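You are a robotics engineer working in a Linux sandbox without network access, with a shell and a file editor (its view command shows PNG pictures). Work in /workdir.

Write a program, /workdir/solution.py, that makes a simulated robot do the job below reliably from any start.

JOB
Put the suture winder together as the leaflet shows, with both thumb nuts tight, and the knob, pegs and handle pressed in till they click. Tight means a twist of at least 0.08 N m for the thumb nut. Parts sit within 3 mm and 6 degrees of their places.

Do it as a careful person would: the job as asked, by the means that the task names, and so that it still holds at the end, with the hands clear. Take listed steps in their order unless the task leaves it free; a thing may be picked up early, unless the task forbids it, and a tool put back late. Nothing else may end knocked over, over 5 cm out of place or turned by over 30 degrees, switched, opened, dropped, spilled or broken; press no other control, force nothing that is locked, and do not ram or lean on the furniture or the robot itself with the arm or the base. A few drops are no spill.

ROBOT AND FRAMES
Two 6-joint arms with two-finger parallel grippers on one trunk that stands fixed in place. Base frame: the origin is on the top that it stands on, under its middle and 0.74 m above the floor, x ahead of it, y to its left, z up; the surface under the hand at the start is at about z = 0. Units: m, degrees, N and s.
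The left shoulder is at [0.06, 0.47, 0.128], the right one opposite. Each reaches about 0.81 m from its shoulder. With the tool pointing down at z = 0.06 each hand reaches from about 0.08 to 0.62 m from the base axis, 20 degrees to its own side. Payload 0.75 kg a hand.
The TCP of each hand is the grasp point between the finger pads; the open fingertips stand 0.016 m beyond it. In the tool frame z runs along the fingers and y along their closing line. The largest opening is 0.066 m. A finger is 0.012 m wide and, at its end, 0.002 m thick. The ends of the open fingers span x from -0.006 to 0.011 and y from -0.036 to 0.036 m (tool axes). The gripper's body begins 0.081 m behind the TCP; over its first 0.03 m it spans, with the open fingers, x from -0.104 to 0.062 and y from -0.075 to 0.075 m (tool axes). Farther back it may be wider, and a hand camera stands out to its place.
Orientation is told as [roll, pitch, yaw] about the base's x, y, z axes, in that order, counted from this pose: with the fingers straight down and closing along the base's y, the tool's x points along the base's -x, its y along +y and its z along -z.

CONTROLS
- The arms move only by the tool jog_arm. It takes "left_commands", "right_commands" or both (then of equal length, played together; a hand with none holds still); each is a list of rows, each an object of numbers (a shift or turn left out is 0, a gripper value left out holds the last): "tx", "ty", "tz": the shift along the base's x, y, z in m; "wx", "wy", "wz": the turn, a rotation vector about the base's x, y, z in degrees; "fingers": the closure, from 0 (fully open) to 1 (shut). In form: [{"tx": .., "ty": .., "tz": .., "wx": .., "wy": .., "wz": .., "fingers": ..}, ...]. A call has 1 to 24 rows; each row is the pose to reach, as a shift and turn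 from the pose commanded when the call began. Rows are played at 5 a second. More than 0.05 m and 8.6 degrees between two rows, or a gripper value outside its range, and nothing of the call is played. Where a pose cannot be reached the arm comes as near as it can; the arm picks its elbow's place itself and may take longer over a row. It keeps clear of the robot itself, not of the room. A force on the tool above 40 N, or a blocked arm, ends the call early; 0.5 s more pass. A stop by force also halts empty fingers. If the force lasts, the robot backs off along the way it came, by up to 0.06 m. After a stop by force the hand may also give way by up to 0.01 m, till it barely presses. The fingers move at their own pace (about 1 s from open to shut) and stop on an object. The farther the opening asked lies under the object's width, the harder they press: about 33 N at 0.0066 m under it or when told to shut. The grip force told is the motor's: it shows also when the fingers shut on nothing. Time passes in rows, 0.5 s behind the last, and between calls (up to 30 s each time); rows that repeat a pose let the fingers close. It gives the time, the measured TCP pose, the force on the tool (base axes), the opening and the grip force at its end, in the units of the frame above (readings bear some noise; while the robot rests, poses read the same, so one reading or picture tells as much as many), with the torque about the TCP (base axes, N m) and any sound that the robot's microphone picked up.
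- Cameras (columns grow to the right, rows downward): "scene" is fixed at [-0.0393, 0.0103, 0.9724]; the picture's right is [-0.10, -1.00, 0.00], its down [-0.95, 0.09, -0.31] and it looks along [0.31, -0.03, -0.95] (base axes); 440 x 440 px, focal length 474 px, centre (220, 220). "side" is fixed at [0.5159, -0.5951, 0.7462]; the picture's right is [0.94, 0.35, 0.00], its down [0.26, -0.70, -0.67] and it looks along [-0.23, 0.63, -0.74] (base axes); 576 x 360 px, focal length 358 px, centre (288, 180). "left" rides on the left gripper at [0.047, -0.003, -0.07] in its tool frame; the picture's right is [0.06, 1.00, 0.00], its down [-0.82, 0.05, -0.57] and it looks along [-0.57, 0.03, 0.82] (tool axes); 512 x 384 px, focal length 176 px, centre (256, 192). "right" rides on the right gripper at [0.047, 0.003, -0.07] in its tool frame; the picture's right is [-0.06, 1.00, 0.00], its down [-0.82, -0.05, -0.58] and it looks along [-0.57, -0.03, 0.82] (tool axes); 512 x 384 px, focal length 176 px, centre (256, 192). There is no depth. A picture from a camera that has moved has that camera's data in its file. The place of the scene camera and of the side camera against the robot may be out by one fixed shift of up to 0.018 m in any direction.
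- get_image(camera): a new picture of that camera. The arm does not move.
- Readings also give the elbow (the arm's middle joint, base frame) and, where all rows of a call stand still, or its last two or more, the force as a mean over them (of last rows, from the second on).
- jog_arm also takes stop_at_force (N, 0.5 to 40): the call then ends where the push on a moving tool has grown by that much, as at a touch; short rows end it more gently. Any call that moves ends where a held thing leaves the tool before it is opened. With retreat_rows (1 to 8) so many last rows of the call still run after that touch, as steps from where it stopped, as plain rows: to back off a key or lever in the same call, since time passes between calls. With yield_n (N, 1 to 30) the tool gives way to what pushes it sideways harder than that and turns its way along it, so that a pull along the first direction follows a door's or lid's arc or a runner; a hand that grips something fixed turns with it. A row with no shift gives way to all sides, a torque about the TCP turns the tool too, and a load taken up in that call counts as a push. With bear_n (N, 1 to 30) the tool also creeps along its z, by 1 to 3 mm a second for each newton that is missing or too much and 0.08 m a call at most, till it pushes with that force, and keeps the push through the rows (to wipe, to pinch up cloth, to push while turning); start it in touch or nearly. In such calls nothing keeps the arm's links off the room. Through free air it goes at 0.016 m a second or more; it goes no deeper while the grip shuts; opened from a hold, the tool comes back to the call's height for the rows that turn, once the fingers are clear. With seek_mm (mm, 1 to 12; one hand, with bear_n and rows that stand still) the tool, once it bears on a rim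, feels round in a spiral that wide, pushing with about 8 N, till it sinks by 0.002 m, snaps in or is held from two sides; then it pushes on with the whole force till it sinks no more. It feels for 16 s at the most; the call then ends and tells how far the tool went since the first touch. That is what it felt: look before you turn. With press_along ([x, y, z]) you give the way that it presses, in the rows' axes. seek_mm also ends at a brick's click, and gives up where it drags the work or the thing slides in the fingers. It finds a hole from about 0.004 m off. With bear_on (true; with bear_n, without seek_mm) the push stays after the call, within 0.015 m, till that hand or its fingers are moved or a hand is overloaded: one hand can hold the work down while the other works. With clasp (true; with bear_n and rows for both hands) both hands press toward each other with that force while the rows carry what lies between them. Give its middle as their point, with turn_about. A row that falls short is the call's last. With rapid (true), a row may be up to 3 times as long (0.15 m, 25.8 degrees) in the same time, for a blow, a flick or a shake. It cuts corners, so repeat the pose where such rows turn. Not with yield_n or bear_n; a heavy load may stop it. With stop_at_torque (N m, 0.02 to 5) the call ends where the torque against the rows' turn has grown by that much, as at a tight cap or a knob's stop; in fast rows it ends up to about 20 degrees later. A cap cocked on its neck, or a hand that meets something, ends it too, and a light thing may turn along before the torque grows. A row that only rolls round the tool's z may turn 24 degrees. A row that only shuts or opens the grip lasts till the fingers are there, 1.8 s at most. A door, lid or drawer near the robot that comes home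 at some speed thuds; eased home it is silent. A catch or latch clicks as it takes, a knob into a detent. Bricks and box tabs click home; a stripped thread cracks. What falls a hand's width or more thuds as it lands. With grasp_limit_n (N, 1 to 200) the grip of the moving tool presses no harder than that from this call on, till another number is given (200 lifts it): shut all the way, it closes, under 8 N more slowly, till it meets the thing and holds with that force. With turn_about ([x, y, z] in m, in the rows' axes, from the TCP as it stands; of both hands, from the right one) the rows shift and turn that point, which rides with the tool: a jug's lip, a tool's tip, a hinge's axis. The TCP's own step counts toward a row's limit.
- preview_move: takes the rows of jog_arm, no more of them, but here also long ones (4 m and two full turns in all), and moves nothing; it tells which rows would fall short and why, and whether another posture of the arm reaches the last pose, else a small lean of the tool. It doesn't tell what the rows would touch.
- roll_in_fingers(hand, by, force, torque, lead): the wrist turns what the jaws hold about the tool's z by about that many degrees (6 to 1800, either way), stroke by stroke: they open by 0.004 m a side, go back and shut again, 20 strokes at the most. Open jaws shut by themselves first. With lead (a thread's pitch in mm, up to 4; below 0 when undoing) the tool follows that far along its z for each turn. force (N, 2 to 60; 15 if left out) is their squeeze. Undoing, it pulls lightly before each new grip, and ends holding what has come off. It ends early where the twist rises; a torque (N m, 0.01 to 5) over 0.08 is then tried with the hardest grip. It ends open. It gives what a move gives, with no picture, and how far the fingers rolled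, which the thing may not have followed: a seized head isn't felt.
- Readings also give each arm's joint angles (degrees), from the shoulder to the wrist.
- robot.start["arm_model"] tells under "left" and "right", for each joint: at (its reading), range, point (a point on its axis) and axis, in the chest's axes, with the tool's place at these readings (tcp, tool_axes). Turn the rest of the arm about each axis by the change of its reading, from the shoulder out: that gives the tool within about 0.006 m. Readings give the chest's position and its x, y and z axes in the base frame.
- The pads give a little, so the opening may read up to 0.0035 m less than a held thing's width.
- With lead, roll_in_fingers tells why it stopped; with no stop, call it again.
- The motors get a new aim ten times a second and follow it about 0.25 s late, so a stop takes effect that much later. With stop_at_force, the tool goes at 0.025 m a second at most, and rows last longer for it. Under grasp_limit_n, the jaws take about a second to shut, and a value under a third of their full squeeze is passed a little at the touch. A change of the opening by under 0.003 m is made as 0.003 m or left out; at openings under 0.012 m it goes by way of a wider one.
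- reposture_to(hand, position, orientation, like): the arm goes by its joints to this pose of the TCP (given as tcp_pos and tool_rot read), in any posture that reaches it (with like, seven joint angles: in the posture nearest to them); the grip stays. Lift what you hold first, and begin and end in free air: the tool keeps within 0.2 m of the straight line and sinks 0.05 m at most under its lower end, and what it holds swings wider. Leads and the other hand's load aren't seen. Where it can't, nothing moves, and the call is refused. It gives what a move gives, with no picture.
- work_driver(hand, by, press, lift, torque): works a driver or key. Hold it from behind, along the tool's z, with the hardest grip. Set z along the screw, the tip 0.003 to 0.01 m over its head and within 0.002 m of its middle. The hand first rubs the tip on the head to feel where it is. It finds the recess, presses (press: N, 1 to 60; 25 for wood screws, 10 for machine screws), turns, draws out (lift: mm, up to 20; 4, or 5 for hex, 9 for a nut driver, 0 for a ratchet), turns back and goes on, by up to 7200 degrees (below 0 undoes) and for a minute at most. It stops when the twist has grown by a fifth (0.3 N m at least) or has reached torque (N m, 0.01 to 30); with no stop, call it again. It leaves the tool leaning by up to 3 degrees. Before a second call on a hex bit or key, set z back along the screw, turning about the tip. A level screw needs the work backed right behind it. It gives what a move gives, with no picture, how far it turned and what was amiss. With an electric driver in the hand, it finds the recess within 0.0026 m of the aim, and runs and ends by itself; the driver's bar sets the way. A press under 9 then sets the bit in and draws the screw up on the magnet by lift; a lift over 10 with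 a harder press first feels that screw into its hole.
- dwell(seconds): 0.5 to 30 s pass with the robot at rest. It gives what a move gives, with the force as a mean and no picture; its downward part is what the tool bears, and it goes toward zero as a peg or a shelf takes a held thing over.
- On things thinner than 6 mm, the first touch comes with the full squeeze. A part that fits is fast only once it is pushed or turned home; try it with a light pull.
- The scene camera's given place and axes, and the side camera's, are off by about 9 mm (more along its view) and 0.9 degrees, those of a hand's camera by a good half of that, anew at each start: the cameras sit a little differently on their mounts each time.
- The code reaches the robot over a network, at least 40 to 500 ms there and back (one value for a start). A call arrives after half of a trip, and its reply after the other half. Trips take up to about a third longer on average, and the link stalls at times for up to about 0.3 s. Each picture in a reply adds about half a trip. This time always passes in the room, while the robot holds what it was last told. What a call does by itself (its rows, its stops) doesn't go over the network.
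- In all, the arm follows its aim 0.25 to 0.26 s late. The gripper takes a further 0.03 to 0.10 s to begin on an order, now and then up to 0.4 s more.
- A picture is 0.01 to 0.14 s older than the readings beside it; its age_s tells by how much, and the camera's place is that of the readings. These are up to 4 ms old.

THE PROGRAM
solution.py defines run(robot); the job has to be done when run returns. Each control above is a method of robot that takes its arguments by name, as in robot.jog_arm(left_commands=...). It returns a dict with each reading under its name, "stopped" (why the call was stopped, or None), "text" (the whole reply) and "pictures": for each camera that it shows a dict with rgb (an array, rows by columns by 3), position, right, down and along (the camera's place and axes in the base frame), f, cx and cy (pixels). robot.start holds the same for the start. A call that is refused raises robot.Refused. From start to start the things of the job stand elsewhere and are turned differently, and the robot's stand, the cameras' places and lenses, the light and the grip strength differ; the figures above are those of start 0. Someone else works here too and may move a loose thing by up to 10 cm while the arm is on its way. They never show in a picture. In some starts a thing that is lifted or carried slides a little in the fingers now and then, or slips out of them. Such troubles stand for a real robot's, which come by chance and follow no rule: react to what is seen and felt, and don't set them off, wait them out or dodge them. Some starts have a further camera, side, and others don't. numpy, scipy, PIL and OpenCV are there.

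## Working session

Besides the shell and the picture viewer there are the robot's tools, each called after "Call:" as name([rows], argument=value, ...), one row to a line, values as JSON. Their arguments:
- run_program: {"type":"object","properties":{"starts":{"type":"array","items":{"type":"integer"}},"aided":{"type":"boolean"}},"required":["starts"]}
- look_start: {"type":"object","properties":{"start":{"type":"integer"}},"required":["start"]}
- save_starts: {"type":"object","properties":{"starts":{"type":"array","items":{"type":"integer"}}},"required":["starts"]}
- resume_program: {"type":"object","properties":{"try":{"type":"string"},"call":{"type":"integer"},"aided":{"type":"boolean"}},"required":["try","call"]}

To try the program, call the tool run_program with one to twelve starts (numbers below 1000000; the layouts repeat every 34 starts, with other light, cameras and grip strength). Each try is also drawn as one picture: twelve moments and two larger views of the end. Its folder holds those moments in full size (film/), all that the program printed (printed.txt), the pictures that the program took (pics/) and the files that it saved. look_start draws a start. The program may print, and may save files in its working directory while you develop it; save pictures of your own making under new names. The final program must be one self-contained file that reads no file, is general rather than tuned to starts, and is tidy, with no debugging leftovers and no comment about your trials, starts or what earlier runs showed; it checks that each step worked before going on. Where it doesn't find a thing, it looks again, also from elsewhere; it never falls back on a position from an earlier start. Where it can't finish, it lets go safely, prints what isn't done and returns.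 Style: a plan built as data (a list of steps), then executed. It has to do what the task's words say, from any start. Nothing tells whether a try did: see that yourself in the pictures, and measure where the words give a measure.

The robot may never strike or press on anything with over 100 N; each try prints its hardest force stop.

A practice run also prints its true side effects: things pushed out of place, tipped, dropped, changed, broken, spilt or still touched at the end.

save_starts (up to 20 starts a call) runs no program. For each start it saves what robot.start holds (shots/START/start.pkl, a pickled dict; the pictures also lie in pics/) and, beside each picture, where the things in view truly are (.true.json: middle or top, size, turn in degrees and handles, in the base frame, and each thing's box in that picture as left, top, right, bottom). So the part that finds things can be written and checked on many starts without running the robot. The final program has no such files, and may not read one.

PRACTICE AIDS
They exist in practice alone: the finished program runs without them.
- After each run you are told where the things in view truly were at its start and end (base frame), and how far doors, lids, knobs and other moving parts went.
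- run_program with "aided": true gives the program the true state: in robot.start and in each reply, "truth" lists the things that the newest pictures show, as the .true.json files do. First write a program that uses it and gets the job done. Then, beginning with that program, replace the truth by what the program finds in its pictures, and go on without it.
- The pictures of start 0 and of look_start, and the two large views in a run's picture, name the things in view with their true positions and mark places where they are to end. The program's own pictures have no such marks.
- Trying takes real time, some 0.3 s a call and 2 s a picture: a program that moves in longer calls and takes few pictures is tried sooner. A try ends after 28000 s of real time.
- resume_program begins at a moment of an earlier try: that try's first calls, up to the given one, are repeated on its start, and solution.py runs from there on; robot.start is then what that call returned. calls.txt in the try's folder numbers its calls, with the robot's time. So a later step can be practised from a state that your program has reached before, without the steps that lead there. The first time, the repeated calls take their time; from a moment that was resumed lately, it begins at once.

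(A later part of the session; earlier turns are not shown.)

```bash
cd /workdir && cat src/c_vision.py src/d_parts.py src/e_kin.py src/f_belief.py
```

```text
# ---------------------------------------------------------------- pictures and edges in them

EDGE_NOISE = 0.3


def hue(rgb):
    """Log brightness and two log colour ratios: the ratios hardly change in a shadow."""
    logs = np.log(np.maximum(rgb, 0) + 10.0)
    return np.stack([logs.mean(-1), logs[..., 0] - logs[..., 1], logs[..., 2] - logs[..., 1]], -1)


def misfit(hues, paint):
    """Squared distance, in spreads, of hues from what a paint looks like."""
    return np.square((hues - PAINT_MEAN[paint]) / PAINT_SPREAD[paint]).sum(-1)


class Picture:
    def __init__(self, data):
        self.rgb = np.asarray(data["rgb"], np.float32)
        self.f, self.centre = float(data["f"]), np.array([data["cx"], data["cy"]]) - 0.5
        self.size = np.array(self.rgb.shape[1::-1])
        axes = np.array([data["right"], data["down"], data["along"]]).T
        self.told = pose(data["position"], Rotation.from_matrix(axes).as_matrix())
        self.smooth = cv2.GaussianBlur(self.rgb, (0, 0), 0.6)

    def balance(self, gains):
        self.smooth = self.smooth * np.float32(gains)

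    def project(self, points):
        return points[..., :2] / np.maximum(points[..., 2:], 1e-3) * self.f + self.centre

    def rays(self, pixels):
        flat = (np.asarray(pixels, float) - self.centre) / self.f
        return np.concatenate([flat, np.ones_like(flat[..., :1])], -1)

    def inside(self, pixels, margin):
        return ((pixels > margin) & (pixels < self.size - 1 - margin)).all(-1)

    def colours(self, pixels):
        pixels = pixels.astype(np.float32)
        return cv2.remap(self.smooth, pixels[..., 0], pixels[..., 1], cv2.INTER_CUBIC,
                         borderMode=cv2.BORDER_REPLICATE)


def cast(bodies, rays):
    """Depth and paint seen along rays; bodies are (shape, pose in the camera's frame)."""
    depth, paint = np.full(len(rays), np.inf), np.full(len(rays), PAINT["any"])
    lengths = np.linalg.norm(rays, axis=1)
    for shape, frame in bodies:
        middle = carry(frame, shape.middle)
        near = np.flatnonzero((np.linalg.norm(np.cross(rays, middle), axis=1) < shape.radius * lengths))
        if len(near):
            found, colour = shape.hit(inverse(frame)[:3, 3], rays[near] @ frame[:3, :3])
            first = found < depth[near]
            depth[near[first]], paint[near[first]] = found[first], colour[first]
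    return depth, paint


class Outline:
    """Points on a body's visible edges between two paints, with the picture's edges found near each."""

    CLEAR = 1.8

    def __init__(self, picture, shape, frame, bodies, reach, spacing=3.0):
        self.picture = picture
        self.key = shape.sample(inverse(frame)[:3, 3], spacing / picture.f)
        self.points, tangents = shape.points(*self.key)
        seen = carry(frame, self.points)
        self.pixels = picture.project(seen)
        tangents = tangents / np.linalg.norm(tangents, axis=1, keepdims=True)
        run = picture.project(seen + 1e-4 * tangents @ frame[:3, :3].T) - self.pixels
        self.normals = run[:, ::-1] * [1, -1] / (np.linalg.norm(run, axis=1, keepdims=True) + 1e-12)
        self.sides = np.zeros((len(seen), 2), int)
        self.keep((seen[:, 2] > 0.015) & picture.inside(self.pixels, 4))
        for offset in (0.15, self.CLEAR):
            probes = self.pixels[:, None] + np.array([-offset, offset])[:, None] * self.normals[:, None]
            depth, paint = (a.reshape(-1, 2) for a in cast(bodies, picture.rays(probes).reshape(-1, 3)))
            if offset < 1:
                own = shape.edges[self.key[0], 1:2] == paint
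                gap = depth - carry(frame, self.points)[:, 2:]
                self.sides = paint
                self.keep((paint[:, 0] != paint[:, 1]) & (own & (abs(gap) < 3 * MM)).any(1) & (gap > -3 * MM).all(1)
                          & (paint != PAINT["mask"]).all(1))
            else:
                self.keep((paint == self.sides).all(1))
        self.found = self.search(reach) if len(self.points) else np.zeros((0, 3))

    def keep(self, chosen):
        self.key = tuple(part[chosen] for part in self.key)
        self.points, self.pixels = self.points[chosen], self.pixels[chosen]
        self.normals, self.sides = self.normals[chosen], self.sides[chosen]

    def search(self, reach):
        """Offsets along each normal of up to three edges with the right colours on both sides."""
        steps = np.arange(-np.ceil(reach) - 3, np.ceil(reach) + 3.1, 0.5)
        line = self.pixels[:, None] + steps[:, None] * self.normals[:, None]
        beside = 0.8 * self.normals[:, None, ::-1] * [1, -1]
        profile = sum(self.picture.colours(line + k * beside) for k in (-1, 0, 1)) / 3
        before, after = profile[:, :-8], profile[:, 8:]
        jump = np.linalg.norm(after - before, axis=2)
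        slope = np.linalg.norm(profile[:, 5:-3] - profile[:, 3:-5], axis=2)
        first, second = self.sides[:, :1], self.sides[:, 1:]
        a, b = hue(before), hue(after)
        fit = np.maximum(misfit(a, first), misfit(b, second))
        swapped = misfit(a, second) + misfit(b, first) - misfit(a, first) - misfit(b, second)
        good = (fit < 22) & (swapped > 2) & (jump > 0.1 * np.linalg.norm(before + after + 60, axis=2) / 2)
        left, middle, right = slope[:, :-2], slope[:, 1:-1], slope[:, 2:]
        score = np.where((middle > left) & (middle >= right) & good[:, 1:-1] & (middle > 0.2 * jump[:, 1:-1]),
                         middle * np.minimum(swapped[:, 1:-1], 30), 0)
        place = steps[5:-5] + 0.25 * (left - right) / np.minimum(left - 2 * middle + right, -1e-6)
        best = np.argsort(-score, axis=1)[:, :3]
        score, place = np.take_along_axis(score, best, 1), np.take_along_axis(place, best, 1)
        return np.where(score > 0.3 * score[:, :1] + 1e-9, place, 1e3)

    def offsets(self, frame):
        """How far along its normal each point lies, with the body at frame, from where it was sampled."""
        return ((self.picture.project(carry(frame, self.points)) - self.pixels) * self.normals).sum(1)

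    def errors(self, offsets):
        gaps = offsets[:, None] - self.found
        return np.take_along_axis(gaps, abs(gaps).argmin(1)[:, None], 1)[:, 0]



    def slopes(self, frame):
        """Change of each offset with a nudge of the frame."""
        seen = carry(frame, self.points)
        push = np.c_[self.normals, -(self.normals * seen[:, :2]).sum(1) / seen[:, 2]] * self.picture.f / seen[:, 2:]
        return np.c_[push, np.cross(seen - frame[:3, 3], push)]

    def weights(self):
        """Points on one edge share their error, so a long edge counts for less than its points."""
        return self.sharpness() / (1 + np.bincount(self.key[0])[self.key[0]] / 6) / EDGE_NOISE ** 2

    def sharpness(self):
        """Steel mirrors what is around it, so its edges say little."""
        return np.where((self.sides == PAINT["steel"]).any(1), 0.08, 1)


@dataclass
class Fit:
    frame: np.ndarray
    information: np.ndarray
    pull: np.ndarray
    points: int
    share: float
    plain_share: float


def fit(picture, shape, expected, covariance, others):
    """The pose near the expected one (camera axes) at which the shape's outline lies on the picture's edges."""
    values, vectors = np.linalg.eigh(covariance)
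    spread = vectors * np.sqrt(values.clip(1e-14))
    guesses = np.random.default_rng(0).normal(size=(200, 6)) * np.linspace(0, 1.6, 200)[:, None]
    depth = max(norm(carry(expected, shape.middle)) - 0.5 * shape.radius, 0.06)
    blur = (norm(spread[:3]) + norm(spread[3:]) * (shape.radius + norm(shape.middle))) * picture.f / depth
    reach, step, frame = float(np.clip(1.5 * blur, 3, 30)), np.zeros(6), expected
    for attempt in range(6):
        outline = Outline(picture, shape, frame, others + [(shape, frame)], reach)
        if len(outline.points) < 8:
            return None
        slopes, weights = outline.slopes(frame) @ spread, outline.weights()

        def errors_at(steps):
            gaps = ((steps - step) @ slopes.T)[..., None] - outline.found
            return np.take_along_axis(gaps, abs(gaps).argmin(-1)[..., None], -1)[..., 0]

        def costs_at(steps, scale):
            return (weights * (1 - 1 / (1 + (errors_at(steps) / scale) ** 2))).sum(1) * 0.5 + (steps ** 2).sum(1)

        steps = guesses[np.argsort(costs_at(guesses, reach / 4))[:10]] if attempt == 0 else step[None]
        for scale in np.geomspace(max(reach / 3, 1), 0.6, 7):
            errors = errors_at(steps)
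            trust = weights / (1 + (errors / scale) ** 2) ** 2
            normal = slopes.T @ (trust[..., None] * slopes) + np.eye(6)
            steps = steps - np.linalg.solve(normal, ((trust * errors) @ slopes + steps)[..., None])[..., 0]
        best = costs_at(steps, 0.7).argmin()
        errors, trust, moved = errors_at(steps)[best], trust[best], abs(slopes @ (steps[best] - step)).max()
        step = steps[best]
        frame = nudged(expected, spread @ step)
        if reach <= 3 and moved < 1.5:
            break
        reach = float(np.clip(moved / 2, 3, max(3, reach * 0.7)))
    slopes = outline.slopes(frame)
    information = slopes.T @ (trust[:, None] * slopes)
    pull = information @ spread @ step - slopes.T @ (trust * errors)
    close = abs(errors) < 0.8
    return Fit(frame, information, pull, len(errors), np.average(close, weights=outline.sharpness()), close.mean())


# ---------------------------------------------------------------- what the things look like (mm)

PLATE_TOP = 14.2
STUDS = ((30.3, -35.1), (92.85, 11.75))
POST = (-88.0, -58.3)
CHEEKS = (-88.0, 25.0, 67.0)
CHEEK_FACE = 18.6
BLOCK_HOLES = (-45.0, 0.0, 45.0)
PEG_CIRCLE, HANDLE_CIRCLE = 29.0, 26.0


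def base_solids():
    x, y, z = CHEEKS
    solids = box("blue", (-145, 145), (-82.5, 82.5), (0, PLATE_TOP), 3)
    solids += box("white", (-35.1, 55.5), (49.9, 66.2), (PLATE_TOP, PLATE_TOP + 0.2))
    for stud in STUDS:
        solids += lathe("brass", [(9, PLATE_TOP), (9, 18)], (*stud, 0))
        solids += lathe("steel", [(3.95, 18), (3.95, 45.6), (3, 45.6), (3, 56.7), (2, 57.7)], (*stud, 0))
    solids += lathe("navy", [(7, PLATE_TOP), (7, 52)], (*POST, 0)) + disc("white", 7, (*POST, 52))
    solids += lathe("steel", [(2.9, 52), (2.9, 77), (1.9, 78)], (*POST, 0))
    for side in (-1, 1):
        faces = (x + side * 12.45, x + side * CHEEK_FACE)
        solids += hull("navy", [(face, y + end * half, height) for face in faces for end in (-1, 1)
                                for half, height in ((20, PLATE_TOP), (20, 70), (11, 80))])
        solids += disc("navy hole", 4.4, (faces[0], y, z), -side * EX)
        solids += disc("navy hole", 4.4, (faces[1], y, z), side * EX)
        solids += box("black", (x - 12.45, x + 12.45), sorted((y + side * 25.5, y + side * 32.8)), (PLATE_TOP, 23.2))
    return solids


def rest_solids():
    solids = box("wood", (-85, 85), (-85, 85), (0, 9.8), 1.5) + box("wood", (-3, 1), (-62.5, -37.5), (9.8, 18))
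    for side in (-1, 1):
        solids += box("wood", sorted((side * 12.8, side * 20.2)), (0, 80), (9.8, 33.8))
        for xs, y, top in (((-61, -43), -50, 17.2), ((40, 57), -49.5, 15)):
            solids += box("wood", xs, sorted((y + side * 10.8, y + side * 14.9)), (9.8, top))
    return solids


def block_solids():
    corners = [(sx * x, sy * y, z) for x, y in ((67.5, 17), (66.6, 19.1), (64.5, 20))
               for sx in (-1, 1) for sy in (-1, 1) for z in (0, 18)]
    return hull("wood", corners) + [solid for x in BLOCK_HOLES for solid in disc("wood hole", 4.3, (x, 0, 18))]


def leaflet_solids():
    """A tent card with three dark pictures; the rest of its print is masked."""
    def patch(paint, corners, proud):
        return hull(paint, [(x, 0.578 * z - 97 - proud + y, z) for x, z in corners for y in (0, 1)])

    def oblong(xs, zs):
        return list(itertools.product(xs, zs))

    return (patch("paper", oblong((-210, 210), (2, 265)), 0)
            + hull("mask", [(x, y, z) for x in (-205, 205) for y, z in ((-85, 0), (96, 0), (58, 258))])
            + patch("mask", oblong((-202, 202), (80, 261)), 0.3) + patch("mask", oblong((-135, -60), (28, 80)), 0.9)
            + patch("blue", [(-195, 187), (-180, 206), (-103, 193), (-112, 171)], 0.6)
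            + patch("blue", [(-163, 37), (-138, 60), (-37, 43), (-54, 19)], 0.6)
            + patch("blue", oblong((41, 162), (15, 73)), 0.6) + patch("mask", oblong((95, 158), (17, 64)), 0.9))


def reel_solids():
    solids = lathe("yellow", [(38.6, 3), (38.6, 18)])
    for side in (-1, 1):
        middle, axis = np.array([0, 0, 10.5]), side * EZ
        solids += lathe("black", [(43.6, 7.5), (44.4, 8.3), (44.4, 9.65), (43.6, 10.45)], middle, axis)
        solids += disc("print", 38.4, middle + 10.45 * axis, axis) + disc("mask", 13, middle + 10.48 * axis, axis)
    return solids


def bored(paint, radius, height):
    return disc(paint, radius, (0, 0, height)) + disc(paint, radius, (0, 0, 0), -EZ)


def wheel_solids(paint, radius, holes, hole_radius):
    solids = lathe(paint, [(radius - 1, 0), (radius, 1), (radius, 12), (radius - 1, 13), (13, 13), (13, 27), (12, 28)])
    for x in holes:
        solids += disc(paint + " hole", hole_radius, (x, 0, 13))
    return solids + bored(paint + " hole", 4.1, 28)


# A part's z is its axis: it goes into its place with the end at z = 0 first.
SHAPES = {name: Shape(solids) for name, solids in {
    "table": box("table", (-800, 1000), (-900, 900), (-10, 0)),
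    "base": base_solids(),
    "rest": rest_solids(),
    "block": block_solids(),
    "leaflet": leaflet_solids(),
    "reel": reel_solids(),
    "axle": (lathe("steel", [(1.5, 0), (3.9, 3), (3.9, 53)])
             + lathe("black", [(11.3, 53), (12, 53.7), (12, 68.3), (11.3, 69)])),
    "knob": lathe("red", [(11.3, 0), (12, 0.7), (12, 15.7), (9.7, 18)]) + disc("red hole", 4.2, (0, 0, 0), -EZ),
    "roller": (lathe("white", [(11.5, 0), (12, 0.5), (12, 6.5), (10, 10), (12, 13.5), (12, 19.5), (11.5, 20)])
               + bored("white hole", 3.25, 20)),
    "winding wheel": wheel_solids("white", 41, (-PEG_CIRCLE, PEG_CIRCLE), 3.75),
    "crank wheel": wheel_solids("red", 35.5, (HANDLE_CIRCLE,), 3.25) + lathe("black", [(36, 2.5), (36, 10.5)]),
    "nut": lathe("brass", [(10.2, 0), (11, 0.8), (11, 11.2), (10.2, 12)]) + bored("any", 3.1, 12),
    "peg": lathe("steel", [(2.9, 0), (3.5, 0.6), (3.5, 61.4), (2.9, 62)]),
    "handle": (lathe("steel", [(2.4, 0), (3, 0.6), (3, 11.5)])
               + lathe("black", [(6, 11.5), (8, 15.5), (8, 42.5), (6.5, 44)])),
}.items()}


# ---------------------------------------------------------------- the gripper (tool axes)

FULL_OPENING = 0.066
FINGERTIP = np.array([3.0, 0, 16.0]) * MM


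def finger_solids(side, opening=0.0):
    """One finger: its sharp end, and a mask for the rest."""
    tip = [(x, y, 16) for x in (-1.9, 8) for y in (0.16, 1.95)]
    waist = [(x, y, -25.9) for x in (-16.9, 16.4) for y in (4.25, 20.3)]
    root = [(x, y, -24) for x in (-17.5, 17) for y in (3, 21)]
    root += [(x, y, z) for x, z in ((-32, -60), (28.5, -42), (30.5, -72)) for y in (6, 26)]
    return [solid for paint, points in (("finger", tip + waist), ("mask", root))
            for solid in hull(paint, np.add(points, (0, opening / 2 / MM, 0)) * (1, side, 1))]


@functools.lru_cache(64)
def fingers_at(opening):
    return Shape(finger_solids(1, opening) + finger_solids(-1, opening))


# ---------------------------------------------------------------- the arms' links and joints

SIDES = {"left": 1, "right": -1}
SHOULDERS = {hand: np.array([0.06, 0.47 * side, 0.1282]) for hand, side in SIDES.items()}
UPPER_ARM, FOREARM, WRIST = np.array([0.06, 0, 0.3]), 0.3, 0.2
JOINT_AXES = (2, 1, 1, 2, 1, 2)
LOWEST = np.radians([-170, -60, 24, -150, 14, -168])
HIGHEST = np.radians([170, 68, 160, 150, 121, 168])
TOOL_DOWN = np.diag([-1.0, 1.0, -1.0])


def chain(hand, joints):
    """Points on the six joint axes, the axes, and the tool's pose; joints may be a stack of postures."""
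    joints = np.asarray(joints)
    point, rotation = np.broadcast_to(SHOULDERS[hand], joints.shape[:-1] + (3,)), np.eye(3)
    points, axes = [], []
    for k, (axis, link) in enumerate(zip(JOINT_AXES, (0 * EZ, UPPER_ARM, 0 * EZ, FOREARM * EZ, 0 * EZ, WRIST * EZ))):
        rotation = rotation @ about(axis, joints[..., k])
        points.append(point)
        axes.append(rotation[..., axis])
        point = point + rotation @ link
    return np.stack(points, -2), np.stack(axes, -2), pose(point, rotation)


def forward(hand, joints):
    return chain(hand, joints)[2]


def jacobian(hand, joints, point=None):
    """Velocity of a point that rides with the tool, and the tool's turn, for each joint's turn."""
    points, axes, tool = chain(hand, joints)
    return np.vstack([np.cross(axes, (tool[:3, 3] if point is None else point) - points).T, axes.T])


def backward(hand, tool):
    """The elbow-up posture for a tool pose, or for a stack of them; NaN beyond the arm's reach."""
    wrist = tool[..., :3, 3] - WRIST * tool[..., :3, 2] - SHOULDERS[hand]
    upper, bend = norm(UPPER_ARM), np.arctan2(UPPER_ARM[0], UPPER_ARM[2])
    span = np.linalg.norm(wrist, axis=-1)
    waist = np.arctan2(wrist[..., 1], wrist[..., 0])
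    with np.errstate(invalid="ignore"):
        shoulder = (np.arccos(wrist[..., 2] / span) - bend
                    - np.arccos((upper ** 2 + span ** 2 - FOREARM ** 2) / (2 * upper * span)))
        elbow = np.pi + bend - np.arccos((upper ** 2 + FOREARM ** 2 - span ** 2) / (2 * upper * FOREARM))
    left = (rz(waist) @ ry(shoulder + elbow)).swapaxes(-1, -2) @ tool[..., :3, :3]
    return np.stack([waist, shoulder, elbow, np.arctan2(left[..., 1, 2], left[..., 0, 2]),
                     np.arccos(left[..., 2, 2].clip(-1, 1)), np.arctan2(left[..., 2, 1], -left[..., 2, 0])], -1)


def leeway(joints):
    """How far (radians) a posture is from the nearest joint limit; negative if it can't be taken."""
    return np.nan_to_num(np.minimum(joints - LOWEST, HIGHEST - joints).min(-1), nan=-1)


def filled(radius, xs, ys, zs):
    """Balls (x, y, z, radius in m) that fill a box given in mm."""
    spans = [np.linspace(low + 0.7 * radius, high - 0.7 * radius, max(1, round((high - low) / radius)))
             for low, high in (xs, ys, zs)]
    return np.array([(*middle, radius) for middle in itertools.product(*spans)]) * MM


def finger_balls():
    tip = Shape(finger_solids(1)[:1]).skin(3.5 * MM)[0]
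    tip = tip[(tip[:, 2] > 0) | (np.arange(len(tip)) % 3 == 0)]
    return np.vstack([np.c_[tip, (FINGERTIP[2] - tip[:, 2]) / 20], filled(12, (-26, 26), (5, 25), (-81, -28))])


FINGER_BALLS = finger_balls()
BODY_BALLS = np.vstack([filled(20, (-26, 26), (-78, 78), (-118, -77)), filled(20, (-108, -30), (-28, 28), (-135, -77)),
                        filled(16, (30, 66), (-18, 18), (-95, -55)), filled(32, (-40, 40), (-36, 36), (-215, -111))])


def hand_balls(opening):
    finger = FINGER_BALLS + [0, opening / 2, 0, 0]
    return np.vstack([finger, finger * [1, -1, 1, 1], BODY_BALLS])


UPPER_ARM_BALLS = np.array([(0, 0, z, 36) for z in range(90, 270, 30)] + [(0, y, 292, 22) for y in (-36, 0, 36)]
                           + [(60, 0, 300, 58)]) * MM


def arm_balls(hand, joints, in_hand):
    """Middles and radii of balls that cover the arm and the given balls (tool axes) in its hand."""
    points, _, tool = chain(hand, joints)
    upper = pose(points[..., 1, :], rz(joints[..., 0]) @ ry(joints[..., 1]))
    elbow, wrist = points[..., 2:3, :], points[..., 4:5, :]
    forearm = elbow + np.linspace(0, 1, 9)[1:, None] * (wrist - elbow)
    middles = np.concatenate([carry(tool, in_hand[:, :3]), carry(upper, UPPER_ARM_BALLS[:, :3]), forearm], -2)
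    return middles, np.r_[in_hand[:, 3], UPPER_ARM_BALLS[:, 3], np.full(8, 0.045)]


class Obstacles:
    """Surface points of things and, as balls, the fixtures and the other arm."""

    FIXTURES = np.array([(0, 0, z, 0.06 if z < 0.1 else 0.045) for z in np.arange(0.02, 0.8, 0.03)])
    FEET = np.array([(x + dx, y, z, radius) for x, y, _ in SHOULDERS.values()
                     for dx, z, radius in ((0, -0.16, 0.2), (0, 0.06, 0.075), (0, 0.12, 0.075), (-0.14, 0, 0.08))])
    WALLS = np.array([(-0.36, -0.568), (0.715, 0.568)])

    def __init__(self, points, other_arm=np.zeros((0, 4))):
        sparse = points[np.unique((points / 0.008).round() @ [1e6, 1e3, 1], return_index=True)[1]]
        self.fine, self.coarse = (cKDTree(p, balanced_tree=False, compact_nodes=False) for p in (points, sparse))
        self.balls = np.vstack([self.FIXTURES, other_arm])

    def gaps(self, middles, radii, far=0.02):
        """The least gap, up to `far`, between each set of balls and anything else."""
        big = radii > 0.011
        walls = np.minimum(middles[..., :2] - self.WALLS[0], self.WALLS[1] - middles[..., :2]).min(-1)
        near = np.minimum(middles[..., 2], radii + 4 * (walls - radii))
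        for tree, own in ((self.fine, ~big), (self.coarse, big & (radii < 0.025)), (self.coarse, radii >= 0.025)):
            if own.any():
                found = tree.query(middles[..., own, :], distance_upper_bound=radii[own].max() + far)[0]
                near[..., own] = np.minimum(near[..., own], found)
        gaps = np.minimum((near - radii).min(-1), far)
        some = big | (np.arange(len(radii)) % 16 == 0)
        for balls, own in ((self.balls, some), (self.FEET, some & (radii < 0.035))):
            apart = cdist(middles[..., own, :].reshape(-1, 3), balls[:, :3]) - balls[:, 3]
            gaps = np.minimum(gaps, (apart.min(1).reshape(*np.shape(gaps), -1) - radii[own]).min(-1))
        return gaps


# ---------------------------------------------------------------- where everything is believed to be

class Belief:
    """A Kalman filter over the arms' joint errors, the cameras' mounts and the things' poses."""

    def __init__(self):
        self.unknowns, self.covariance = [], np.zeros((0, 0))

    def add(self, unknown, covariance):
        unknown.slot = slice(len(self.covariance), len(self.covariance) + 6)
        self.unknowns.append(unknown)
        self.covariance = np.pad(self.covariance, (0, 6))
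        self.reset(unknown, covariance)

    def reset(self, unknown, covariance, kept=0.0):
        """Scales down what is known of one unknown and adds new doubt."""
        self.covariance[unknown.slot] *= kept
        self.covariance[:, unknown.slot] *= kept
        self.covariance[unknown.slot, unknown.slot] += covariance

    def sensitivity(self, node, viewer):
        """Change of a node's pose in the viewer's axes with every unknown."""
        origin = node.frame()[:3, 3]
        return both(viewer.frame()[:3, :3].T) @ (node.motion(origin) - viewer.motion(origin))

    def doubt(self, node, viewer):
        slopes = self.sensitivity(node, viewer)
        return slopes @ self.covariance @ slopes.T

    def update(self, node, viewer, found, noise=spread_of(0.1, 0.05)):
        slopes = self.sensitivity(node, viewer)
        shared = self.covariance @ slopes.T
        gain = shared @ np.linalg.inv(np.eye(6) + found.information @ (slopes @ shared + noise))
        self.covariance -= gain @ found.information @ shared.T
        self.covariance = (self.covariance + self.covariance.T) / 2
        step = gain @ found.pull
        for unknown in self.unknowns:
            unknown.correct(step[unknown.slot])


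class JointErrors:
    def __init__(self, belief, covariance):
        self.angles = np.zeros(6)
        belief.add(self, covariance)

    def correct(self, step):
        self.angles += step


class Node:
    """A pose relative to a parent: another node, an arm's tool, or None for the robot's base frame."""

    def __init__(self, belief, parent, local, covariance):
        self.belief, self.parent, self.local = belief, parent, local
        belief.add(self, covariance)

    def parent_frame(self):
        return self.parent.frame() if self.parent else np.eye(4)

    def frame(self):
        return self.parent_frame() @ self.local

    def correct(self, step):
        self.local = nudged(self.local, step)

    def motion(self, point):
        """Shift of a point that rides with this node, and the node's turn, for each unknown."""
        out = self.parent.motion(point) if self.parent else np.zeros((6, len(self.belief.covariance)))
        out[:, self.slot] += self.own_motion(point, self.parent_frame())
        return out

    def own_motion(self, point, parent_frame):
        lever = np.eye(6)
        lever[:3, 3:] = -crossing(point - (parent_frame @ self.local)[:3, 3])
        return lever @ both(parent_frame[:3, :3])


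class Thing(Node):
    def __init__(self, belief, name, kind):
        super().__init__(belief, None, np.eye(4), np.zeros((6, 6)))
        self.name, self.kind, self.known = name, kind, False

    @property
    def shape(self):
        return SHAPES[self.kind]

    def middle(self):
        return carry(self.frame(), self.shape.middle)

    def put(self, parent, frame, covariance):
        """Takes the thing to be at frame and to go with parent; the doubt is in the parent's axes."""
        self.parent, self.known = parent, True
        self.local = inverse(self.parent_frame()) @ frame
        self.belief.reset(self, np.zeros((6, 6)))
        self.loosen(covariance)

    def loosen(self, covariance):
        """Adds doubt about the thing's middle and about its turn round that."""
        lever = np.eye(6)
        lever[:3, 3:] = crossing(self.local[:3, :3] @ self.shape.middle)
        self.belief.reset(self, lever @ covariance @ lever.T, kept=1.0)

    def points(self):
        return carry(self.frame(), self.shape.skin(0.008 if self.kind == "leaflet" else 0.003)[0])
```

```bash
cd /workdir && cat src/g_arm.py src/h_world.py src/i_grip.py
```

```text
# ---------------------------------------------------------------- moving an arm

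ROW_KEYS = ("tx", "ty", "tz", "wx", "wy", "wz")
JOINT_ERRORS = np.diag(np.radians([1.0, 0.8, 0.8, 2.0, 2.0, 2.0]) ** 2)
JOINT_PLAY = np.diag(np.radians([0.05, 0.05, 0.07, 0.1, 0.1, 0.07]) ** 2)
MOUNT_ERRORS = spread_of((5, 4, 6), 0.35)
STIFFNESS = np.array([140.0, 550.0, 450.0, 50.0, 90.0, 12.0])


class Trouble(Exception):
    """A step didn't work out; the text says how."""


class Stopped(Trouble):
    """A move ended early."""


class Slipped(Trouble):
    """A hand lost what it held."""


def read_pose(reply, hand):
    rotation = Rotation.from_euler("xyz", reply[hand + "_tool_rot"], degrees=True).as_matrix()
    return pose(reply[hand + "_tcp_pos"], rotation @ TOOL_DOWN)


def usual_lags(hand, joints):
    """How far each joint's aim must lead it to turn it backward and forward, against friction and weight."""
    points, _, tool = chain(hand, joints)
    reach = np.hypot(*(0.4 * points[2] + 0.35 * points[4] + 0.25 * tool[:3, 3] - SHOULDERS[hand])[:2])
    return np.radians([[-0.2, -0.9 - 5.2 * reach, -0.85, -0.2, -0.2, -0.25], [0.2, -0.3, 0.0, 0.2, 0.1, 0.25]])


class Arm:
    """One arm: what it reads, what it was told, and where its tool truly is."""

    def __init__(self, robot, hand, belief):
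        self.robot, self.hand, self.belief = robot, hand, belief
        self.errors, self.play = JointErrors(belief, JOINT_ERRORS), JointErrors(belief, JOINT_PLAY)
        self.joints = self.aim = backward(hand, read_pose(robot.start, hand))
        self.opening = robot.start[hand + "_opening"]
        self.told_mount = inverse(read_pose(robot.start, hand)) @ Picture(robot.start["pictures"][hand]).told
        self.camera = Node(belief, self, self.told_mount, MOUNT_ERRORS)
        self.fingers = Node(belief, self, np.eye(4), np.zeros((6, 6)))
        self.extra_lags = np.zeros((2, 6))
        self.gains = np.ones(3)
        self.held, self.held_width, self.clicks = None, 0.0, 0
        self.reply, self.force = robot.start, np.zeros(3)

    def forget(self):
        self.belief.reset(self.errors, JOINT_ERRORS)
        self.belief.reset(self.camera, MOUNT_ERRORS)

    def posture(self):
        """The true joint angles."""
        return self.joints + self.errors.angles + self.play.angles

    def frame(self):
        return forward(self.hand, self.posture())

    def motion(self, point):
        out = np.zeros((6, len(self.belief.covariance)))
        out[:, self.errors.slot] = out[:, self.play.slot] = jacobian(self.hand, self.posture(), point)
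        return out

    def balls(self, opening=None):
        """Balls, in tool axes, that cover the hand and what it holds."""
        balls = hand_balls(self.opening if opening is None else opening)
        if self.held:
            points = carry(self.held.local, self.held.shape.skin(0.008)[0])
            balls = np.vstack([balls, np.c_[points, np.full(len(points), 0.002)]])
        return balls

    def moved_to(self, joints):
        kept = np.exp(-abs(joints - self.joints).sum() / (25 * DEG) - 0.05)
        self.play.angles *= kept
        self.belief.reset(self.play, (1 - kept ** 2) * JOINT_PLAY, kept)
        self.joints = joints

    def read(self, reply, aim):
        """Takes in a call's reply; `aim` is what the call commanded unless it says otherwise."""
        self.moved_to(backward(self.hand, read_pose(reply, self.hand)))
        self.reply, self.opening = reply, reply[self.hand + "_opening"]
        self.force = np.array(reply[self.hand + "_force"])
        self.aim = self.joints if "commanded pose is now the measured" in reply["text"] else aim
        self.clicks += any(word in str(reply.get("heard", "")) for word in ("snap", "click"))

    def check_hold(self):
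        if self.held and (self.opening < 0.4 * self.held_width or "left the tool" in str(self.reply["stopped"])):
            raise Slipped(f"the {self.release().name} slipped out of the {self.hand} hand")

    def release(self):
        thing, self.held = self.held, None
        thing.put(None, thing.frame(), spread_of(1.5, 2))
        return thing

    def take_aim(self, aim):
        """Sets the command outright, by the joints."""
        tool = forward(self.hand, aim)
        angles = Rotation.from_matrix(tool[:3, :3] @ TOOL_DOWN).as_euler("xyz", degrees=True)
        self.read(self.robot.reposture_to(hand=self.hand, position=tool[:3, 3].tolist(), orientation=angles.tolist()), aim)

    def act(self, tool, **options):
        """Calls one of the robot's own routines, which shift the command by an amount that they don't tell."""
        reply = getattr(self.robot, tool)(**options)
        self.read(reply, None)
        if self.aim is None:
            self.take_aim(self.joints + (usual_lags(self.hand, self.joints) + self.extra_lags).mean(0))
        self.check_hold()
        return reply

    def rows(self, aims, opening=None):
        start = forward(self.hand, self.aim)
        rows = [dict(zip(ROW_KEYS, (difference(tool, start) / np.repeat([1, DEG], 3)).tolist()))
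                for tool in forward(self.hand, aims)]
        if opening is not None:
            for row in rows:
                row["fingers"] = float(np.clip(1 - opening / FULL_OPENING, 0, 1))
        return rows

    def paced(self, aims, pace):
        """Aims along the way through the given ones, with no more than `pace` metres of travel for each row."""
        way = np.vstack([self.aim, aims])
        fine = np.vstack([np.linspace(a, b, 12, endpoint=False) for a, b in zip(way, way[1:])] + [way[-1]])
        tools = forward(self.hand, fine)
        turns = Rotation.from_matrix(tools[1:, :3, :3] @ tools[:-1, :3, :3].swapaxes(1, 2)).magnitude()
        shifts = np.linalg.norm(np.diff(tools[:, :3, 3], axis=0), axis=1)
        swings = abs(np.diff(fine, axis=0) / [1, 1, 1, 1.3, 1.3, 1.3]).max(1)
        run = np.r_[0, np.cumsum(np.max([shifts / pace, turns / (7 * DEG), swings / (6 * DEG)], 0) + 1e-9)]
        marks = np.linspace(0, run[-1], int(np.ceil(run[-1])) + 1)[1:]
        return np.stack([np.interp(marks, run, column) for column in fine.T], -1)

    def jog(self, aims, opening=None, **options):
        """Plays one row for each aim."""
        while len(aims):
            count = len(aims) if len(aims) <= 16 else 13
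            rows = self.rows(aims[:count], opening)
            self.read(self.robot.jog_arm(**{self.hand + "_commands": rows}, **options), aims[count - 1])
            self.check_hold()
            if self.reply["stopped"]:
                return False
            aims = aims[count:]
        return True

    def aims_for(self, postures):
        """Aims that lead the joints through true postures, allowing for their lag."""
        joints = np.asarray(postures) - self.errors.angles - self.play.angles
        lag, aims = self.aim - self.joints, []
        for before, after in zip(np.vstack([self.joints, joints]), joints):
            low, high = usual_lags(self.hand, after) + self.extra_lags
            share = (abs(after - before) / (0.08 * DEG)).clip(0, 1) ** 2
            lag = lag + share * (np.where(after > before, high, low) - lag)
            aims.append(after + lag)
        return np.array(aims)

    def follow(self, postures, pace=0.04, opening=None, learn=True):
        """Moves through true postures in free air."""
        start = self.posture()
        way = np.vstack([start, postures])
        way = np.vstack([np.linspace(a, b, 2 + int(abs(b - a).max() / (3 * DEG)))[1:] for a, b in zip(way, way[1:])])
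        aims = self.paced(self.aims_for(way), pace)
        if not self.jog(np.vstack([aims, aims[-1]]), opening):
            raise Stopped(f"the {self.hand} arm was stopped: {self.reply['stopped']}")
        last_step = way[-1] - (way[-2] if len(way) > 1 else start)
        if learn:
            miss = (way[-1] - self.posture()).clip(-0.6 * DEG, 0.6 * DEG) * (abs(last_step) > 0.08 * DEG)
            self.extra_lags[(last_step > 0).astype(int), range(6)] += miss * [0.2, 0.6, 0.25, 0.1, 0.15, 0.1]
            self.extra_lags = self.extra_lags.clip(-1.5 * DEG, 1.5 * DEG)

    def line(self, goal, step=0.01):
        """True postures along the straight way from the tool's pose to goal."""
        start = self.frame()
        way = difference(goal, start)
        shares = np.linspace(0, 1, 2 + int(max(norm(way[:3]) / step, norm(way[3:]) / (3 * DEG))))[1:]
        postures = backward(self.hand, np.array([nudged(start, share * way) for share in shares]))
        if leeway(postures).min() < -8 * DEG or abs(np.diff(postures, axis=0, prepend=[self.posture()])).max() > 1:
            raise Trouble(f"the {self.hand} arm can't go straight there")
        return postures

    def slide(self, goal, pace=0.02, within=np.inf, **options):
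        """Goes straight to a pose, and again if it ends further off than `within`."""
        for _ in range(3):
            self.follow(self.line(goal), pace, **options)
            if norm(difference(goal, self.frame())[:3]) < within:
                return

    def set_fingers(self, opening, **options):
        self.jog(np.tile(self.aim, (2, 1)), opening, **options)

    def give(self, force, point):
        """How far the aims must lead the joints for the hand to push with a force at a point."""
        return jacobian(self.hand, self.posture(), point)[:3].T @ force / STIFFNESS

    def eased(self):
        """The aim with the push taken off."""
        low, high = usual_lags(self.hand, self.joints) + self.extra_lags
        return self.joints + (self.aim - self.joints).clip(low, high)


def jog_together(aims):
    """Plays rows for several arms at once; `aims` holds as many for each."""
    reply = next(iter(aims)).robot.jog_arm(**{arm.hand + "_commands": arm.rows(way) for arm, way in aims.items()})
    for arm, way in aims.items():
        arm.read(reply, way[-1])
    for arm in aims:
        arm.check_hold()
    return reply


# ---------------------------------------------------------------- looking

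THINGS = {"base": "base", "leaflet": "leaflet", "rest": "rest", "block": "block", "reel": "reel", "axle": "axle",
          "knob": "knob", "roller": "roller", "winding wheel": "winding wheel", "crank wheel": "crank wheel",
          "first nut": "nut", "second nut": "nut", "handle": "handle", "first peg": "peg", "second peg": "peg"}
PARKED = {hand: backward(hand, at_mm(300, 440 * side, 330, TOOL_DOWN)) for hand, side in SIDES.items()}
FIXTURES = Shape(lathe("mask", [(58, 0), (58, 25), (40, 70), (26, 90), (26, 900)])
                 + [solid for x, y, _ in SHOULDERS.values() for solid in
                    lathe("mask", [(105, 0), (105, 40), (80, 80), (70, 190)], (x / MM, y / MM, 0))
                    + box("mask", (x / MM - 200, x / MM), (y / MM - 70, y / MM + 70), (0, 80))])
LANDMARKS = ("base", "rest", "block")
ON_TABLE = spread_of((3, 3, 0.15), (0.05, 0.05, 3))


@dataclass(eq=False)
class Shot:
    """A hand camera's picture with the arm's state when it was taken."""
    arm: Arm
    picture: Picture
    joints: np.ndarray
    opening: float
    robot_parts: list

    def fresh(self):
        return self.joints is self.arm.joints

    def posture(self):
        return self.joints + self.arm.errors.angles + self.fresh() * self.arm.play.angles

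    def frame(self):
        return forward(self.arm.hand, self.posture()) @ self.arm.camera.local

    def motion(self, point):
        arm, out = self.arm, np.zeros((6, len(self.arm.belief.covariance)))
        out[:, arm.errors.slot] = jacobian(arm.hand, self.posture(), point)
        out[:, arm.play.slot] = self.fresh() * out[:, arm.errors.slot]
        out[:, arm.camera.slot] = arm.camera.own_motion(point, forward(arm.hand, self.posture()))
        return out

    def noise(self):
        return spread_of(0.1, 0.05) if self.fresh() else spread_of(0.7, 0.12)


class World:
    def __init__(self, robot):
        self.robot, self.belief = robot, Belief()
        self.arms = {hand: Arm(robot, hand, self.belief) for hand in SIDES}
        self.things = {name: Thing(self.belief, name, kind) for name, kind in THINGS.items()}

    def other(self, arm):
        return self.arms["left" if arm.hand == "right" else "right"]

    def known(self):
        return [thing for thing in self.things.values() if thing.known]

    def bodies(self, shot, without=()):
        """Everything that is expected in a picture, in the camera's frame."""
        things = [(thing.shape, thing.frame()) for thing in self.known() if thing not in without]
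        view = inverse(shot.frame())
        return ([(SHAPES["table"], view), (fingers_at(shot.opening), inverse(shot.arm.camera.local))]
                + [(shape, view @ frame) for shape, frame in shot.robot_parts + things])

    def robot_parts(self, arm):
        """What an arm's camera may see of the robot, apart from its own fingers."""
        other = self.other(arm)
        balls = [np.c_[arm_balls(other.hand, other.posture(), BODY_BALLS[::3] + [0, 0, 0, 0.008])],
                 np.c_[arm_balls(arm.hand, arm.posture(), np.zeros((0, 4)))][:-3]]
        return [(Balls(np.vstack(balls)), np.eye(4)), (FIXTURES, np.eye(4)), (fingers_at(other.opening), other.frame())]

    def shoot(self, arm):
        picture = Picture(self.robot.get_image(camera=arm.hand)["pictures"][arm.hand])
        arm.moved_to(backward(arm.hand, picture.told @ inverse(arm.told_mount)))
        shot = Shot(arm, picture, arm.joints, arm.opening, self.robot_parts(arm))
        pixels = np.mgrid[8:picture.size[0]:12, 8:picture.size[1]:12].reshape(2, -1).T
        depth, paint = cast(self.bodies(shot), picture.rays(pixels))
        colours = picture.smooth[pixels[:, 1], pixels[:, 0]][(paint == PAINT["table"]) & (depth < 0.6)]
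        colours = colours[(abs(hue(colours) - PAINT_MEAN[PAINT["table"]]) < [0.8, 0.17, 0.17]).all(1)]
        if len(colours) > 60:
            arm.gains = TABLE_COLOUR / np.median(colours[colours[:, 1] >= np.median(colours[:, 1])], axis=0)
        picture.balance(arm.gains)
        return shot

    def measure(self, shot, thing, least_share=0.5, guess=None):
        """Fits a thing's outline to the picture and, if it lies well on the edges, believes it."""
        view = inverse(shot.frame())
        start, doubt = view @ thing.frame(), self.belief.doubt(thing, shot) + shot.noise()
        if guess is not None:
            start, doubt = view @ guess, spread_of((4, 4, 10), 3)
        found = fit(shot.picture, thing.shape, start, doubt, self.bodies(shot, [thing]))
        if found is None or found.share < least_share:
            return None
        found.pull += found.information @ difference(start, view @ thing.frame())
        self.belief.update(thing, shot, found, shot.noise())
        return found

    def track(self, shot, thing, doubt):
        """Measures a thing that may have shifted by about `doubt` or, failing that, by a good deal more."""
        for scale, least_share in ((1, 0.68), (3.5, 0.5)):
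            thing.loosen(doubt * scale ** 2)
            if found := self.measure(shot, thing, least_share):
                return found
        return None

    def measure_fingers(self, shot):
        arm = shot.arm
        found = fit(shot.picture, fingers_at(shot.opening), inverse(arm.camera.local),
                    self.belief.doubt(arm.fingers, arm.camera), [])
        if found is None or found.share < 0.8:
            return False
        self.belief.update(arm.fingers, arm.camera, found)
        return True

    # ------------------------------------------------------------ getting about

    def obstacles(self, arm, without=(), other_at=None):
        """What an arm must keep clear of; as long as the leaflet isn't found, that is all under its height."""
        points = [thing.points() for thing in self.known() if thing not in without and thing is not arm.held]
        if not self.things["leaflet"].known:
            roof = np.mgrid[-0.5:0.8:0.02, -0.7:0.7:0.02, 0.275:0.28].reshape(3, -1).T
            points.append(roof[norm_of(roof - SHOULDERS[arm.hand]) > 0.33])
        other = self.other(arm)
        middles, radii = arm_balls(other.hand, other.posture() if other_at is None else other_at, other.balls())
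        small = radii < 0.011
        return Obstacles(np.vstack(points + [middles[small]]), np.c_[middles, radii + 0.012][~small])

    def route(self, arm, goal, obstacles, opening):
        """Postures that take the arm to goal with room to spare, if need be by way of higher ones."""
        start, balls = arm.posture(), arm.balls(opening)

        def gaps(postures):
            return obstacles.gaps(*arm_balls(arm.hand, postures, balls), far=0.03)

        ends, end_tips = gaps(np.array([start, goal])), forward(arm.hand, np.array([start, goal]))[:, :3, 3]

        def free(a, b):
            way = np.linspace(a, b, 2 + int(abs((b - a) * [1, 1, 1, 0.5, 0.5, 0.3]).max() / (1.5 * DEG)))
            apart = cdist(forward(arm.hand, way)[:, :3, 3], end_tips)
            needed = np.minimum(0.022, (np.minimum(0.6 * ends, ends - 0.001) + 0.15 * apart).min(1))
            return all((gaps(way[::stride]) >= needed[::stride]).all() for stride in (6, 1))

        def exits(posture):
            """Ways up and away from a posture."""
            tool = forward(arm.hand, posture)
            firsts = backward(arm.hand, shifted(tool, 0.05 * np.array([0 * EZ, EZ, -tool[:3, 2]])))
            firsts = [posture] + [first for first in firsts[1:] if leeway(first) > 0 and free(posture, first)]
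            for angle in (0, 8, 18, 32, 50):
                for first in firsts:
                    high = (first + np.array([0, -1, 0.15, 0, 0.3, 0]) * angle * DEG).clip(LOWEST, HIGHEST)
                    if angle == 0 or free(first, high):
                        yield [posture, first, high]
                        if angle:
                            break

        if free(start, goal):
            return [goal]
        pairs = sorted(itertools.product(exits(start), list(exits(goal))),
                       key=lambda pair: abs(np.diff(pair[0] + pair[1][::-1], axis=0)).sum())
        for out, back in pairs:
            if free(out[-1], back[-1]):
                return out[1:] + back[::-1]
        chance = np.random.default_rng(0)
        for out, back in pairs * 4:
            between = ((out[-1] + back[-1]) / 2 + chance.normal(size=6) * 0.35).clip(LOWEST, HIGHEST)
            if free(out[-1], between) and free(between, back[-1]):
                return out[1:] + [between] + back[::-1]
        return None

    def travel(self, arm, goal, opening=None):
        """Takes the arm to a posture by a free way."""
        for attempt in range(3):
            widest = max(arm.opening, opening or 0)
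            way = self.route(arm, goal, self.obstacles(arm), widest)
            if way is None:
                raise Trouble(f"there is no free way for the {arm.hand} arm")
            try:
                return arm.follow(way, (0.03 if arm.held else 0.045) / (1 + attempt), opening)
            except Stopped:
                if attempt == 2:
                    raise

    def park(self, arm):
        if abs(PARKED[arm.hand] - arm.posture()).max() > 5 * DEG:
            self.travel(arm, PARKED[arm.hand])

    def bring(self, arm, goal, opening=None):
        """Takes an arm to a posture with the other one out of its way."""
        self.park(self.other(arm))
        self.travel(arm, goal, opening)

    def viewpoint(self, arm, point, distance, facing=None, lean=0.0):
        """A free posture from which the hand's camera sees a point, looking along `facing` if it can."""
        turns = rz(np.radians(np.arange(0, 360, 20)))
        leans = np.radians([0, 15, 30, 45])
        rotations = (turns[:, None, None] @ ry(leans)[:, None] @ turns.swapaxes(1, 2)[:, None, None]
                     @ turns @ TOOL_DOWN)
        rotations, tilts = rotations.reshape(-1, 3, 3), np.tile(np.repeat(leans, len(turns)), len(turns))
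        sight = arm.camera.local[:3, 3] + distance * unit([-0.2, 0, 1])
        postures = backward(arm.hand, pose(point - rotations @ sight, rotations))
        if facing is None:
            costs = 0.2 * abs(postures - arm.posture()).sum(1)
        else:
            costs = np.linalg.norm(rotations[:, :2, 0] + [np.cos(facing), np.sin(facing)], axis=1)
        costs = costs + 2 * abs(tilts - lean)
        usable = np.flatnonzero(leeway(postures) > 4 * DEG)
        obstacles = self.obstacles(arm, other_at=PARKED[self.other(arm).hand])
        order = usable[np.argsort(costs[usable])]
        for batch in np.array_split(order, len(order) // 12 + 1)[:20]:
            free = obstacles.gaps(*arm_balls(arm.hand, postures[batch], arm.balls(FULL_OPENING)), far=0.03) > 0.02 if len(batch) else []
            if np.any(free):
                return postures[batch[free][0]]
        return None


# ---------------------------------------------------------------- choosing how to hold a part

@dataclass(eq=False)
class Grip:
    """A part's pose in the tool's axes, and its width between the fingers."""
    hold: np.ndarray
    width: float


def grips(height, width, slants, depth=None, step=360):
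    """Grips over a part's diameter, with its axis slanted against the fingers.

    The middles of the fingertips stand at `height` on the axis, or beside it so that they reach `depth` past it.
    """
    found = []
    for slant in sorted({sign * slant * DEG for slant in slants for sign in (-1, 1)}):
        beside = 0 if depth is None else np.sign(slant) * (depth - 5 * np.cos(slant))
        hold = pose(FINGERTIP, ry(slant) @ TOOL_DOWN) @ at_mm(-beside, 0, -height)
        found += [Grip(hold @ spin, width * MM) for spin in spins(step)]
    return found


GRIPS = {
    "reel": [Grip(at_mm(3, 0, 43, rx(side * 90 * DEG)) @ at_mm(0, 0, -10.5), 21 * MM) for side in (-1, 1)],
    "axle": grips(61.5, 24, (40, 50, 60, 70), depth=3),
    "knob": grips(8.5, 24, (40, 50, 60, 70, 85), depth=4.5),
    "roller": grips(4, 24, (0, 15)) + grips(5.5, 24, (30, 45)),
    "winding wheel": grips(18, 26, (0, 15, 30), step=20),
    "crank wheel": grips(18, 26, (0, 15, 30), step=20),
    "nut": grips(4.5, 22, (0, 15, 30, 45)),
    "peg": grips(28, 7, (0, 15, 30, 45), depth=5) + grips(36, 7, (45, 55), depth=2.5),
    "handle": grips(26, 16, (45, 52, 60, 85), depth=5.5),
}
SCREWING = Grip(at_mm(0, 0, 18.5, TOOL_DOWN), 22 * MM)
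TURNS = {kind: spins({"winding wheel": 180, "crank wheel": 360}.get(kind, 10)) for kind in GRIPS}


def strain(postures, tools):
    """How awkward postures are: the tool far from upright, or joints near their limits."""
    near = np.exp(-np.minimum(postures - LOWEST, HIGHEST - postures).clip(0) / (10 * DEG)) @ [1, 1, 2, 1, 1, 0.5]
    return np.arccos(-tools[..., 2, 2].clip(-1, 1)) ** 2 + near + 0.1 * abs(postures[..., 3])


@dataclass(eq=False)
class Stance:
    """An arm's way to hold a part at a site; `away` leads from there to where the hand hovers."""
    arm: Arm
    grip: Grip
    tool: np.ndarray
    away: np.ndarray
    cost: float

    def hover(self):
        return backward(self.arm.hand, shifted(self.tool, self.away))


class Site:
    """Where a part is to be taken or left, with the obstacles for each arm that may do it.

    With no `away`, the hand comes along its fingers.
    """

    def __init__(self, kind, frame, obstacles, slack, away=None):
        self.kind, self.frame, self.obstacles, self.slack, self.away = kind, frame, obstacles, slack, away
        self.choices, self.best = functools.cache(self.choices), functools.cache(self.best)

    def choices(self, arm, grip):
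        """Tool poses, ways out, postures and costs for each turn round the part's axis, whatever is in the way."""
        tools = self.frame @ TURNS[self.kind] @ inverse(grip.hold)
        aways = np.broadcast_to(-0.045 * tools[:, :3, 2] if self.away is None else self.away, (len(tools), 3))
        postures = backward(arm.hand, shifted(tools[:, None], aways[:, None] * np.c_[[0, 0.3, 0.65, 1]]))
        usable = (leeway(postures).min(1) > 2 * DEG) & (abs(np.diff(postures, axis=1)).max((1, 2)) < 0.6)
        return tools, aways, postures, np.where(usable, strain(postures, tools[:, None]).mean(1), np.inf)

    def bound(self, arm, grip):
        return self.choices(arm, grip)[3].min()

    def best(self, arm, grip):
        tools, aways, postures, costs = self.choices(arm, grip)
        balls, obstacles = hand_balls(grip.width + 2 * self.slack), self.obstacles[arm]
        best = Stance(arm, grip, None, None, np.inf)
        for k in np.argsort(costs):
            if costs[k] + 0.1 >= best.cost:
                break
            middles, radii = arm_balls(arm.hand, postures[k], balls)
            fingers = radii < 0.011
            far = obstacles.gaps(middles[:, ~fingers], radii[~fingers]).min()
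            if far < 3 * MM:
                continue
            shut = carry(tools[k], hand_balls(grip.width)[fingers[:len(balls)], :3])
            near = obstacles.gaps(np.stack([shut, *middles[:2, fingers]]), radii[fingers]).min()
            cost = costs[k] + 1.5 * np.exp(-near / (2 * MM)) + 3 * np.exp(-far / (5 * MM))
            if near > 0.3 * MM and cost < best.cost:
                best = Stance(arm, grip, tools[k], aways[k], cost)
        return best


def best_carry(source, target, worst=np.inf):
    """The cost of the easiest way to carry a part from one site to another, and its two stances."""
    bounds = {choice: source.bound(*choice) + target.bound(*choice)
              for choice in itertools.product(target.obstacles, GRIPS[target.kind])}
    best = (np.inf, None, None)
    for choice in sorted(bounds, key=bounds.get):
        if bounds[choice] >= worst:
            break
        first = source.best(*choice)
        if first.cost + target.bound(*choice) < worst and first.cost + target.best(*choice).cost < worst:
            worst = first.cost + target.best(*choice).cost
            best = (worst, first, target.best(*choice))
    return best
```

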